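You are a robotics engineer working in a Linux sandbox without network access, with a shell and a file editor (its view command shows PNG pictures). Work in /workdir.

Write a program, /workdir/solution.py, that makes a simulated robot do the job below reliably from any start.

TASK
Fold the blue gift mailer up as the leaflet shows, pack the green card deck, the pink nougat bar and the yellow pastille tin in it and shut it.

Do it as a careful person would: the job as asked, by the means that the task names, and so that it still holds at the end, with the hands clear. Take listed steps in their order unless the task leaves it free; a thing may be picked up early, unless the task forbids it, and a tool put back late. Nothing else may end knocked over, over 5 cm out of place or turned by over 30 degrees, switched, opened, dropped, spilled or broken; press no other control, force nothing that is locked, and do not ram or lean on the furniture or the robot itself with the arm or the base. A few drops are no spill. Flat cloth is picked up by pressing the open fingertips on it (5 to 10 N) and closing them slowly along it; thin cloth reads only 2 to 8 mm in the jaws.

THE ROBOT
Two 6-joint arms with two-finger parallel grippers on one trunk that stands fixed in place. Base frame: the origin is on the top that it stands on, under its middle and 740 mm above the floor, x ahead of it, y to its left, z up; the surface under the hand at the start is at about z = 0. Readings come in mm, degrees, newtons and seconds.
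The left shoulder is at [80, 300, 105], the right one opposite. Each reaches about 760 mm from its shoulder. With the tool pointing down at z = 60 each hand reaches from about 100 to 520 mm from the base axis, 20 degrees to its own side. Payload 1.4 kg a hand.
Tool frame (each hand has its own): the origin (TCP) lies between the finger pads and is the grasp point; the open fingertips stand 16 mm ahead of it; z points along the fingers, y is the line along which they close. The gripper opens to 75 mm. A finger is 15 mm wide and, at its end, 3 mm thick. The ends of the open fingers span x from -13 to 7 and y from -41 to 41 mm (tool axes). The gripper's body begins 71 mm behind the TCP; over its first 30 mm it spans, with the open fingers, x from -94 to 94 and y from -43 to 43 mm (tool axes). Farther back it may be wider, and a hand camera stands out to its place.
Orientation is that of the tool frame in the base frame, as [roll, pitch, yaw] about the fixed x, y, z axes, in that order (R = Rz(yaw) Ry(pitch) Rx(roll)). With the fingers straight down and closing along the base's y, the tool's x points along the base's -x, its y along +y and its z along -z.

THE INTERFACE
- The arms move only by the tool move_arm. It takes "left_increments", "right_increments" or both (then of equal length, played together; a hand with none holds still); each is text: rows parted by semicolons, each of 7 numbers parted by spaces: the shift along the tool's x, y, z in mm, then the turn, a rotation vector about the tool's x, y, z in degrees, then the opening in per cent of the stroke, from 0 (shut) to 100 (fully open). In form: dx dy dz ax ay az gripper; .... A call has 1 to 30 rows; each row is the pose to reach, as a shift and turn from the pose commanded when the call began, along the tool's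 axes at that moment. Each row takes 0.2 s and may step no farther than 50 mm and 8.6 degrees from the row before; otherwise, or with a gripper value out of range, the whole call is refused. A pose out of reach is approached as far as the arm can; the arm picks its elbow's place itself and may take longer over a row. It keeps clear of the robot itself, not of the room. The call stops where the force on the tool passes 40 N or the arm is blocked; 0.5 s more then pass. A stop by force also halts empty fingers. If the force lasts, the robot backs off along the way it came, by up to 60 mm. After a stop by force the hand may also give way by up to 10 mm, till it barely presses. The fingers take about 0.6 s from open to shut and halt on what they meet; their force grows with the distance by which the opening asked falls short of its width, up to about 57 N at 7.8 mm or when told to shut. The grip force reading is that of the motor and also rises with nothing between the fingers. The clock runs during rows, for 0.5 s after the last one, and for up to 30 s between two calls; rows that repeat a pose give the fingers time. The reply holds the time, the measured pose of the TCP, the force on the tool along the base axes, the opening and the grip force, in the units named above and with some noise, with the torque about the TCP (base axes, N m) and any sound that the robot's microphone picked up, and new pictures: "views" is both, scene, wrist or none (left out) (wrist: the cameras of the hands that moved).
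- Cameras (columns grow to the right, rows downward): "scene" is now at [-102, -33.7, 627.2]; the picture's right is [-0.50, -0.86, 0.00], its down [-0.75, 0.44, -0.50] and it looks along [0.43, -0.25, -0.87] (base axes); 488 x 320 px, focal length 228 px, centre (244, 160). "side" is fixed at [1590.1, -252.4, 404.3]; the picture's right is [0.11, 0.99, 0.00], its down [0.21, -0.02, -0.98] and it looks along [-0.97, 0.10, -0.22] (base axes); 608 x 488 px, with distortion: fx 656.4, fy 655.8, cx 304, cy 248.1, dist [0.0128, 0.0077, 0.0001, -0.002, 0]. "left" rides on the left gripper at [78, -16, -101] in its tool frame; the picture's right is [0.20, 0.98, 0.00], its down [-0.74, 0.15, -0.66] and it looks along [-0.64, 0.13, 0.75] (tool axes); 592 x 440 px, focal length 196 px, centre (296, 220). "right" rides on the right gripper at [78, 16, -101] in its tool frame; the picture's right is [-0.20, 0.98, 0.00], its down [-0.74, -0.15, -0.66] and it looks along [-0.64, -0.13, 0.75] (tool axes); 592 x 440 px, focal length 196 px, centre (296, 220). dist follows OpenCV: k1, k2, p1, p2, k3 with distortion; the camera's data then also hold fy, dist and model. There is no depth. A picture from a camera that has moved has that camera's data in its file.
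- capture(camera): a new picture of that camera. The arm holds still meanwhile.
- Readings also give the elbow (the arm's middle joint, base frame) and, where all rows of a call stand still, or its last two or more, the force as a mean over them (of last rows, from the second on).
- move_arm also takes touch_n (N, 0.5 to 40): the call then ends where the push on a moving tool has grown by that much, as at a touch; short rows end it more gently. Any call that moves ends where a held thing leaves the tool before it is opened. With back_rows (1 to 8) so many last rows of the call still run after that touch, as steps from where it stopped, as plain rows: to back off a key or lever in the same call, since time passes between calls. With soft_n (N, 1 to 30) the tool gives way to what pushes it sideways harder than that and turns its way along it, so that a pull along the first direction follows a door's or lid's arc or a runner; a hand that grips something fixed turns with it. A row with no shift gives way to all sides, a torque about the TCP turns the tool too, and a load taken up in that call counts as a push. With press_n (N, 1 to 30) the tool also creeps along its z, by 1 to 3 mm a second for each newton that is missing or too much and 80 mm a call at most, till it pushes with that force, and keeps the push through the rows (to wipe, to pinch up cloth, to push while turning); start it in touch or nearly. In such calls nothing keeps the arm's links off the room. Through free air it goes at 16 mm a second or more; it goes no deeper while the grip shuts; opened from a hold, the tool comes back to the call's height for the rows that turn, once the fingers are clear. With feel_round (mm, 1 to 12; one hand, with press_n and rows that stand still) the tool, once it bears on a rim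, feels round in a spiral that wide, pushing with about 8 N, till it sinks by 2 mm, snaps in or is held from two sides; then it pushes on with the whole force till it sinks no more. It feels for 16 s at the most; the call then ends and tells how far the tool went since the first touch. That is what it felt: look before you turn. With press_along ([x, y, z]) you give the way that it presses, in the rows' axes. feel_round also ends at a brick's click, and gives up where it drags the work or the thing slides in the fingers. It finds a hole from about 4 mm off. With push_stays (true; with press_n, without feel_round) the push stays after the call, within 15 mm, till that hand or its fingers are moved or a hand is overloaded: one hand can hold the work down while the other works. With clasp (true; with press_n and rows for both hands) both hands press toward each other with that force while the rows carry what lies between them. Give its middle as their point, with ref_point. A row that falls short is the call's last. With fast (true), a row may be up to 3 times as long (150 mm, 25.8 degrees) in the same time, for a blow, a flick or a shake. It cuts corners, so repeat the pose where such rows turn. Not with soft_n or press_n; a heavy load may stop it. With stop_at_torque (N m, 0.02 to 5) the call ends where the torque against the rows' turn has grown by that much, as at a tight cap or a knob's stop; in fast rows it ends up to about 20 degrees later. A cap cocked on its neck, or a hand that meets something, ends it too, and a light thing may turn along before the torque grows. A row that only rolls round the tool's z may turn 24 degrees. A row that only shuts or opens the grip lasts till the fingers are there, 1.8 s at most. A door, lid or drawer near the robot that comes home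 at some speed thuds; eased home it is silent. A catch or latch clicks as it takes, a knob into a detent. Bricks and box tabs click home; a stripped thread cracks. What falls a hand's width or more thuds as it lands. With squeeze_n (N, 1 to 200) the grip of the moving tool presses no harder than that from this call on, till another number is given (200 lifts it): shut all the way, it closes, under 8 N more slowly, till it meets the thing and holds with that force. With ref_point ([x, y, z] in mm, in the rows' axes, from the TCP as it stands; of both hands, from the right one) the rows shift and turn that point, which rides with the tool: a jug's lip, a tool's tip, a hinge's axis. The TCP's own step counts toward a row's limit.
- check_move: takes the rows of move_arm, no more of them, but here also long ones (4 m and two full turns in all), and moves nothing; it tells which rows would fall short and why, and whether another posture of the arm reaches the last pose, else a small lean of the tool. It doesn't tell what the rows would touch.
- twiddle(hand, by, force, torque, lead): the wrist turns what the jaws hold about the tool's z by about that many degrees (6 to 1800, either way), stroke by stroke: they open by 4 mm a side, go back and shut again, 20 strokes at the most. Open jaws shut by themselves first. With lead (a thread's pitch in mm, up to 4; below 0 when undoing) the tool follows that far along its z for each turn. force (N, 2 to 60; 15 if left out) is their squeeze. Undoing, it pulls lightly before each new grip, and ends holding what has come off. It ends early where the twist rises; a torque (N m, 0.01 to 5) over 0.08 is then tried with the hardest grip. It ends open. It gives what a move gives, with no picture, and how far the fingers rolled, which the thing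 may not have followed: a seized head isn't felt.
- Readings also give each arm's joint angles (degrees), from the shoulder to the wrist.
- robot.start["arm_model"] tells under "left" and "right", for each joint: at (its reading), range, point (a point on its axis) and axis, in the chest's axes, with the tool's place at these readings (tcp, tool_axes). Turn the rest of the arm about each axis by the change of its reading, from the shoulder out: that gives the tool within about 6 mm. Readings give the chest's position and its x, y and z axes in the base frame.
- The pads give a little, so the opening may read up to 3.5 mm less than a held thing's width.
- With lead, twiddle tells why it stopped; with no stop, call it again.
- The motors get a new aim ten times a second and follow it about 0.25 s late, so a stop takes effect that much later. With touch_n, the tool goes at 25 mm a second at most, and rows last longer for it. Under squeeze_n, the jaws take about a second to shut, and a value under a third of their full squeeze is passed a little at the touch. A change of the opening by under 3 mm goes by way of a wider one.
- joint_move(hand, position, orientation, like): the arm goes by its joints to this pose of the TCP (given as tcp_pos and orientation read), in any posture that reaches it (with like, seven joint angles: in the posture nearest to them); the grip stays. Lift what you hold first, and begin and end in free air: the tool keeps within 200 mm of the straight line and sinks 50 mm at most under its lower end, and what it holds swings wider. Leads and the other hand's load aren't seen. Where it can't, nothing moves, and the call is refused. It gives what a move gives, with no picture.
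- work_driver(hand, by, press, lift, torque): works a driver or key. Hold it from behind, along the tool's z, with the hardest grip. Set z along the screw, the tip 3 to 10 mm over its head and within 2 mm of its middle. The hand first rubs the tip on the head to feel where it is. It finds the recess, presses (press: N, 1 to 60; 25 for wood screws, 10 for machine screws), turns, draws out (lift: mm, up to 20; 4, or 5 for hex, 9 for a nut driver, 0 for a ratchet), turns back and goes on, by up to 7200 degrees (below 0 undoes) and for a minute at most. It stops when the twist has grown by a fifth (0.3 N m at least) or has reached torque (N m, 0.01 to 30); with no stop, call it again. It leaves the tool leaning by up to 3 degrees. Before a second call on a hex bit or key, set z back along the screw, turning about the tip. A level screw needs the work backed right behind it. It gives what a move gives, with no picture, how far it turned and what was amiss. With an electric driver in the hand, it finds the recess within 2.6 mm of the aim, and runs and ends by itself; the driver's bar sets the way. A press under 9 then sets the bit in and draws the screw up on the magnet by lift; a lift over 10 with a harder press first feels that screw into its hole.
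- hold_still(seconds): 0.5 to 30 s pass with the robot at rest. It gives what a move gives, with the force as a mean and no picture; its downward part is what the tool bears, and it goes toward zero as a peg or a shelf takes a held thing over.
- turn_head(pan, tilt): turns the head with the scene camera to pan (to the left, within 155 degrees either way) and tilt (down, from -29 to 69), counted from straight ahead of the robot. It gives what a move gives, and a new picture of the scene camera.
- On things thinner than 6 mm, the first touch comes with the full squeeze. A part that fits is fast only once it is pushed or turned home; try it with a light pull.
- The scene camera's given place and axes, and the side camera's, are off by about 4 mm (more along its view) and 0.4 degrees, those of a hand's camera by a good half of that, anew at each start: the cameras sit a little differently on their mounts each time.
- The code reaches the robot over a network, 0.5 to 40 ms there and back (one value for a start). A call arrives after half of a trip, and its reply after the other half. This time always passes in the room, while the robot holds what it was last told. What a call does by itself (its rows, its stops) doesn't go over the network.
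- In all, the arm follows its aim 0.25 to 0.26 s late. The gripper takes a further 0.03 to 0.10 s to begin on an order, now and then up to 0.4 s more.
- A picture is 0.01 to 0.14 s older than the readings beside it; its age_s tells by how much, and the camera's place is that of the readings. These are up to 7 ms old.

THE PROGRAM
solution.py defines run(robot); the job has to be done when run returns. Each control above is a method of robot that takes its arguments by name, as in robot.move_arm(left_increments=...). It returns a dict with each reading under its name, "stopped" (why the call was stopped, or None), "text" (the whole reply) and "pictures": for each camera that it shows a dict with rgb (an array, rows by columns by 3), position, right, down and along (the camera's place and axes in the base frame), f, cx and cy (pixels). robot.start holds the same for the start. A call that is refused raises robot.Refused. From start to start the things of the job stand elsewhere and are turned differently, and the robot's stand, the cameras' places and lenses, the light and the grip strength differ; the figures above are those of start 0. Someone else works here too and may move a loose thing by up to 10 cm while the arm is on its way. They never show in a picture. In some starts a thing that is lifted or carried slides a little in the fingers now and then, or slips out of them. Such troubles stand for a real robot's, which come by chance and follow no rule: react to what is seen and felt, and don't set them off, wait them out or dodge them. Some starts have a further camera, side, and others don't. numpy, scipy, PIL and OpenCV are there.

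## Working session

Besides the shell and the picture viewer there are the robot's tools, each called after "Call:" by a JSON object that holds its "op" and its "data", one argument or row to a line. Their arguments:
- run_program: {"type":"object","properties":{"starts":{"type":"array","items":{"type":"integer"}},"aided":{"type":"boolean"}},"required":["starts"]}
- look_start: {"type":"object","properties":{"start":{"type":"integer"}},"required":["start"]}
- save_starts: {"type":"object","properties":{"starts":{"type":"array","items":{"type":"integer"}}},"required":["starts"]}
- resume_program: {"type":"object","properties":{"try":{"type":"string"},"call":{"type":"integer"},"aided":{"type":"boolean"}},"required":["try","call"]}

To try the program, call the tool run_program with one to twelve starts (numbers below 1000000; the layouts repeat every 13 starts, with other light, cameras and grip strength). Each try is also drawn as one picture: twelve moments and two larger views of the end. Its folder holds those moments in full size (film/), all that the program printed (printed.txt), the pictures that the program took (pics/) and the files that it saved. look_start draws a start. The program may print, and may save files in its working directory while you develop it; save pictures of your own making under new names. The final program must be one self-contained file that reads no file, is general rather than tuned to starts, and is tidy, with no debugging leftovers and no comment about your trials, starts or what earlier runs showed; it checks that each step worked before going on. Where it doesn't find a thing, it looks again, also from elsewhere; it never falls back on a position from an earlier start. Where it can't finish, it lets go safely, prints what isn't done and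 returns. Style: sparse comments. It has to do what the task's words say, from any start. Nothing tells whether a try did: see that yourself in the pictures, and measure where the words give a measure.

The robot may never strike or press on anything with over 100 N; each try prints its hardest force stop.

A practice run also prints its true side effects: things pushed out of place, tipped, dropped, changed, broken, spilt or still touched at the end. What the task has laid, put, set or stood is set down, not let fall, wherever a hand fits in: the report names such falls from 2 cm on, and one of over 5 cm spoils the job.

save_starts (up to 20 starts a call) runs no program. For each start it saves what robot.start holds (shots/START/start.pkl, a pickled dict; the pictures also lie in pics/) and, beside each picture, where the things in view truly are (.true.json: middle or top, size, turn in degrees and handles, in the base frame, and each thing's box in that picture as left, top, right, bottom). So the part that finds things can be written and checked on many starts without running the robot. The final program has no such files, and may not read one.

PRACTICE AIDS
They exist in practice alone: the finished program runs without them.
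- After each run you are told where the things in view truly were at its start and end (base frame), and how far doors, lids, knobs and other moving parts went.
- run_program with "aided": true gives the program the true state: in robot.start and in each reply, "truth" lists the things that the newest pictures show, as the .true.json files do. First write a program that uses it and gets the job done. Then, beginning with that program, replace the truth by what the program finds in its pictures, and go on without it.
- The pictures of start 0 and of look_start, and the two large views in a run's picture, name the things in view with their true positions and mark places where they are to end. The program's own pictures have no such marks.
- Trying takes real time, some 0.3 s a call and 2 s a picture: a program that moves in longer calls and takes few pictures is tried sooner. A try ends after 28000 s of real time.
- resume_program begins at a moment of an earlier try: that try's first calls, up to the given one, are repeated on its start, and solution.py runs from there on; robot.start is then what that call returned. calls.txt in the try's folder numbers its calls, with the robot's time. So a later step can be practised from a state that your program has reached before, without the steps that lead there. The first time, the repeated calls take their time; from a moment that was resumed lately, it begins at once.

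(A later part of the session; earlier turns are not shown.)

View /workdir/runs/092_start159/film.png

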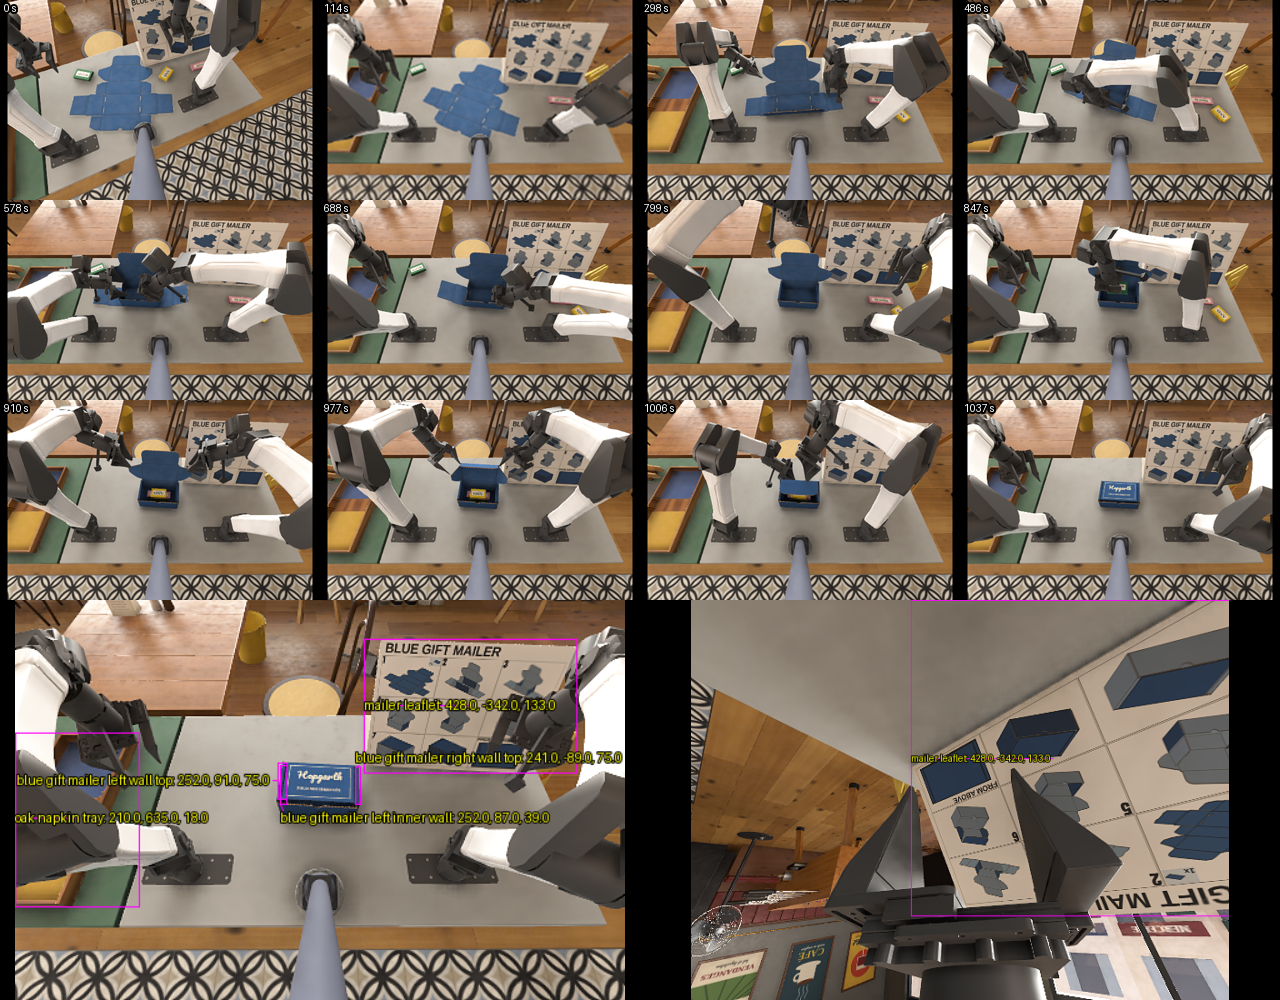

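View /workdir/runs/092_start153/film.png

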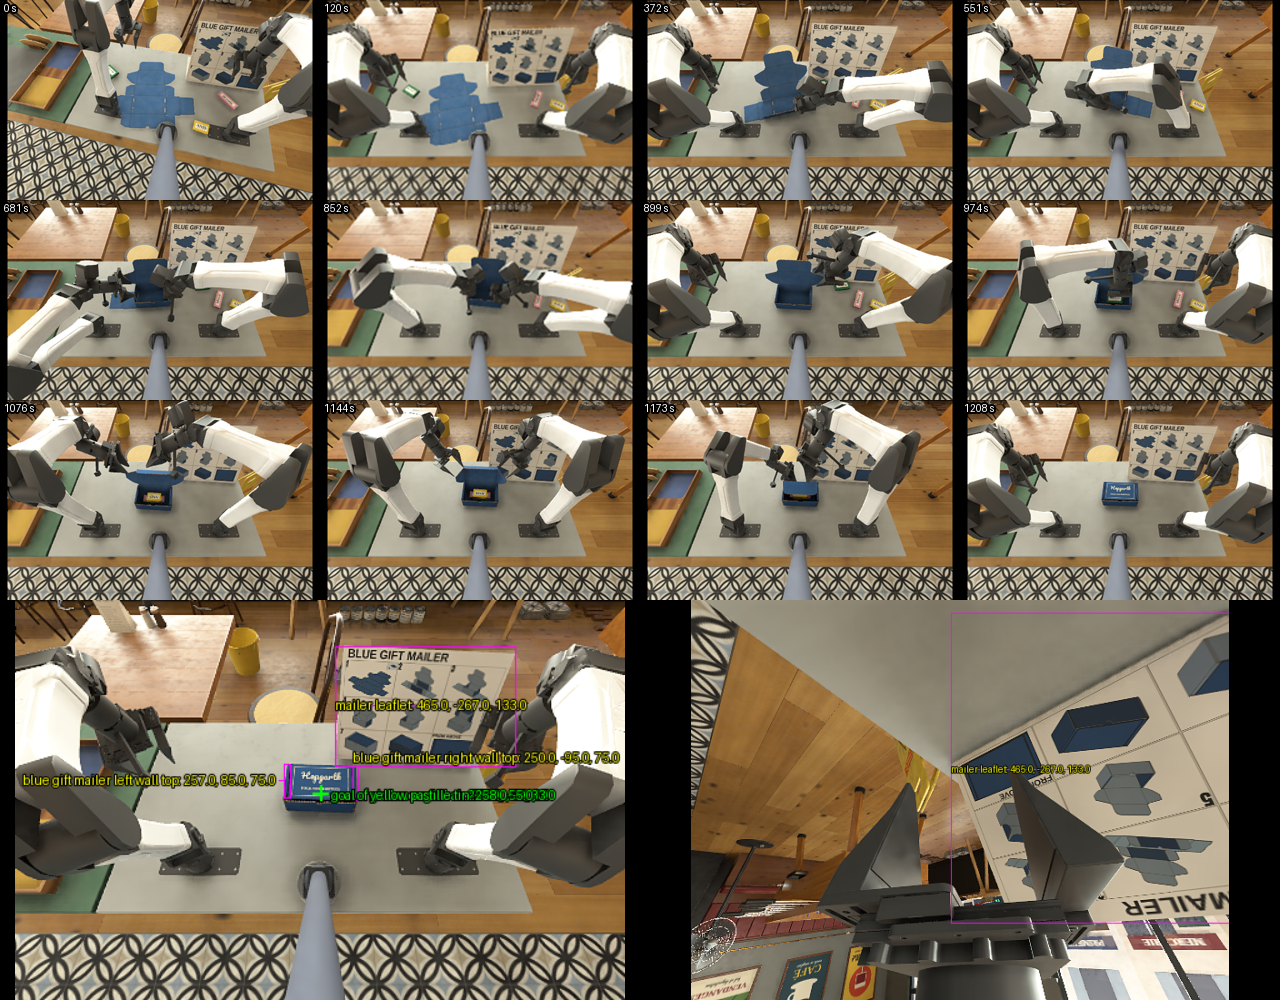

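```bash
cd /workdir && ls runs/092_start159/pics | grep png | tail -8; tail -12 runs/092_start159/calls.txt | cut -c1-200; cat dev/ends.py; grep -n "def " solution.py | tail -25
```

```text
509_left.png
512_scene.png
513_right.png
515_scene.png
516_right.png
522_left.png
523_right.png
524_scene.png
488 1012.9 s capture
489 1013.0 s capture
490 1019.7 s move_arm
491 1021.0 s move_arm
492 1022.9 s move_arm
493 1025.3 s move_arm
494 1028.9 s move_arm
495 1029.1 s capture
496 1029.1 s capture
497 1029.1 s capture
498 1033.3 s move_arm
499 1037.3 s move_arm
import sys,glob,cv2,numpy as np
ims=[]
for d in sys.argv[1:]:
    im=cv2.imread(sorted(glob.glob(d+'/film/*.png'))[-1]); h,w=im.shape[:2]
    b=im.astype(int); m=(b[...,0]-b[...,2]>35)&(b[...,0]>60); m[:int(h*.42)]=0; m[int(h*.62):]=0; m[:,:int(w*.4)]=0; m[:,int(w*.6):]=0
    y,x=[int(np.median(v)) for v in np.nonzero(m)]; r=int(w*.1); q=int(r*.75)
    c=cv2.resize(im[y-q:y+q,x-r:x+r],(360,270),interpolation=cv2.INTER_CUBIC); c=(255*(c/255)**.7).astype('uint8')
    cv2.putText(c,d[-3:],(5,20),0,.7,(0,0,255),2); ims.append(c)
while len(ims)%4: ims.append(ims[0]*0)
cv2.imwrite('tmp/a.png',np.vstack([np.hstack(ims[i:i+4]) for i in range(0,len(ims),4)]))
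2312:    def pose(hand, angle=None, spot=grip):
2327:def on_tuck(angles, angle):
2331:def fold_tuck(rig):
2335:    def pose(angle):
2350:def fold_wings(rig):
2361:def guiding(back, lid, wing=106, spot=119, off=1):
2368:def lower_lid(rig):
2374:    def step(hand, *state):
2378:    def start(hand):
2396:def cornering(angles, lid, tuck):
2402:def lid_span(wings=(88,)):
2408:def view_profile(rig, guesses):
2418:def shut_lid(rig):
2422:    def step(rear, front, speed=50):
2426:    def pressing(lid):
2430:    def start():
2433:    def backing(gap, away=0):
2463:def ears_stage(side):
2485:def back_off(rig, hand):
2505:def measure_afresh(rig, spans):
2510:def withdraw(rig, spans=()):
2523:def recover(rig, stage):
2540:def carry_out(rig, stage):
2542:    def lacking():
2562:def run(robot):
```

```bash
cd /workdir && python - <<'E'
import cv2,glob,numpy as np
rows=[]
for s in (159,161,157):
    d=f'runs/092_start{s}/pics/'
    r=[]
    for c in ('left','right','scene'):
        f=sorted(glob.glob(d+f'*_{c}.png'))[-1]
        im=cv2.imread(f); b=im.astype(int)
        m=((b[...,0]-b[...,2]>25)&(b[...,0]>40)).astype('uint8')
        n,l,st,ce=cv2.connectedComponentsWithStats(m); k=1+np.argmax(st[1:,4]); x,y=map(int,ce[k])
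        R=max(50,int(max(st[k,2],st[k,3])*.75)); p=cv2.copyMakeBorder(im,R,R,R,R,0)
        q=int(R*.75); cr=cv2.resize(p[y+R-q:y+R+q,x:x+2*R],(480,360),interpolation=cv2.INTER_CUBIC)
        cr=(255*(cr/255)**.65).astype('uint8'); cv2.putText(cr,f'{s} {c}',(5,20),0,.7,(0,0,255),2); r.append(cr)
    rows.append(np.hstack(r))
cv2.imwrite('tmp/b.png',np.vstack(rows))
E
```

```text
(no output)
```

View /workdir/tmp/b.png

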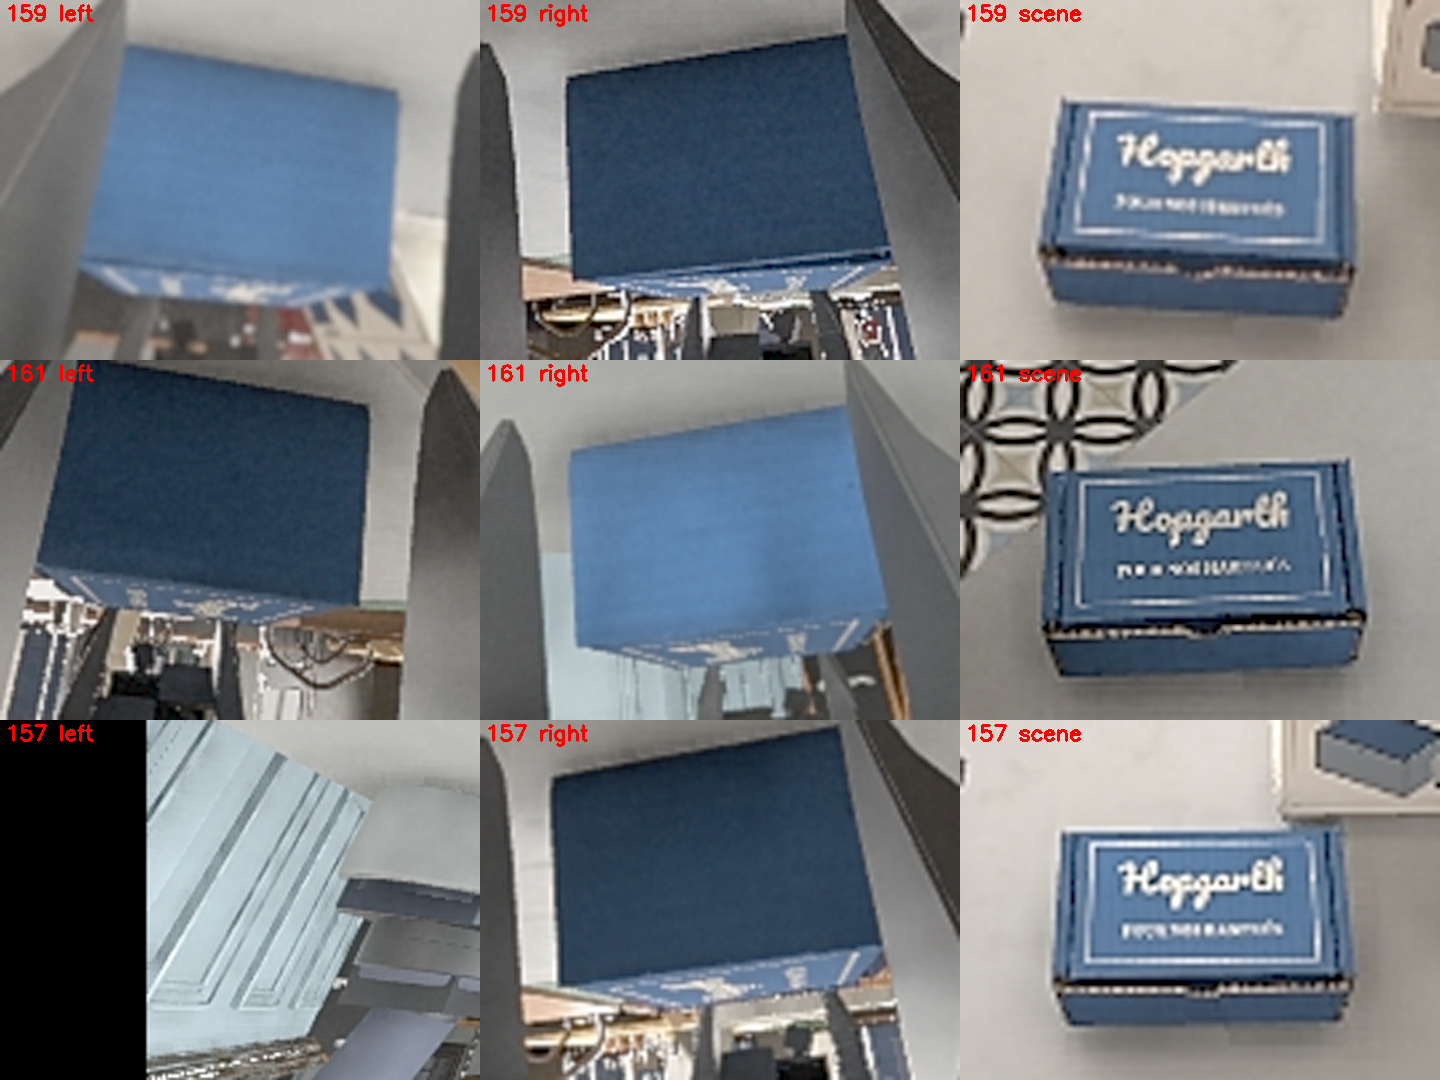

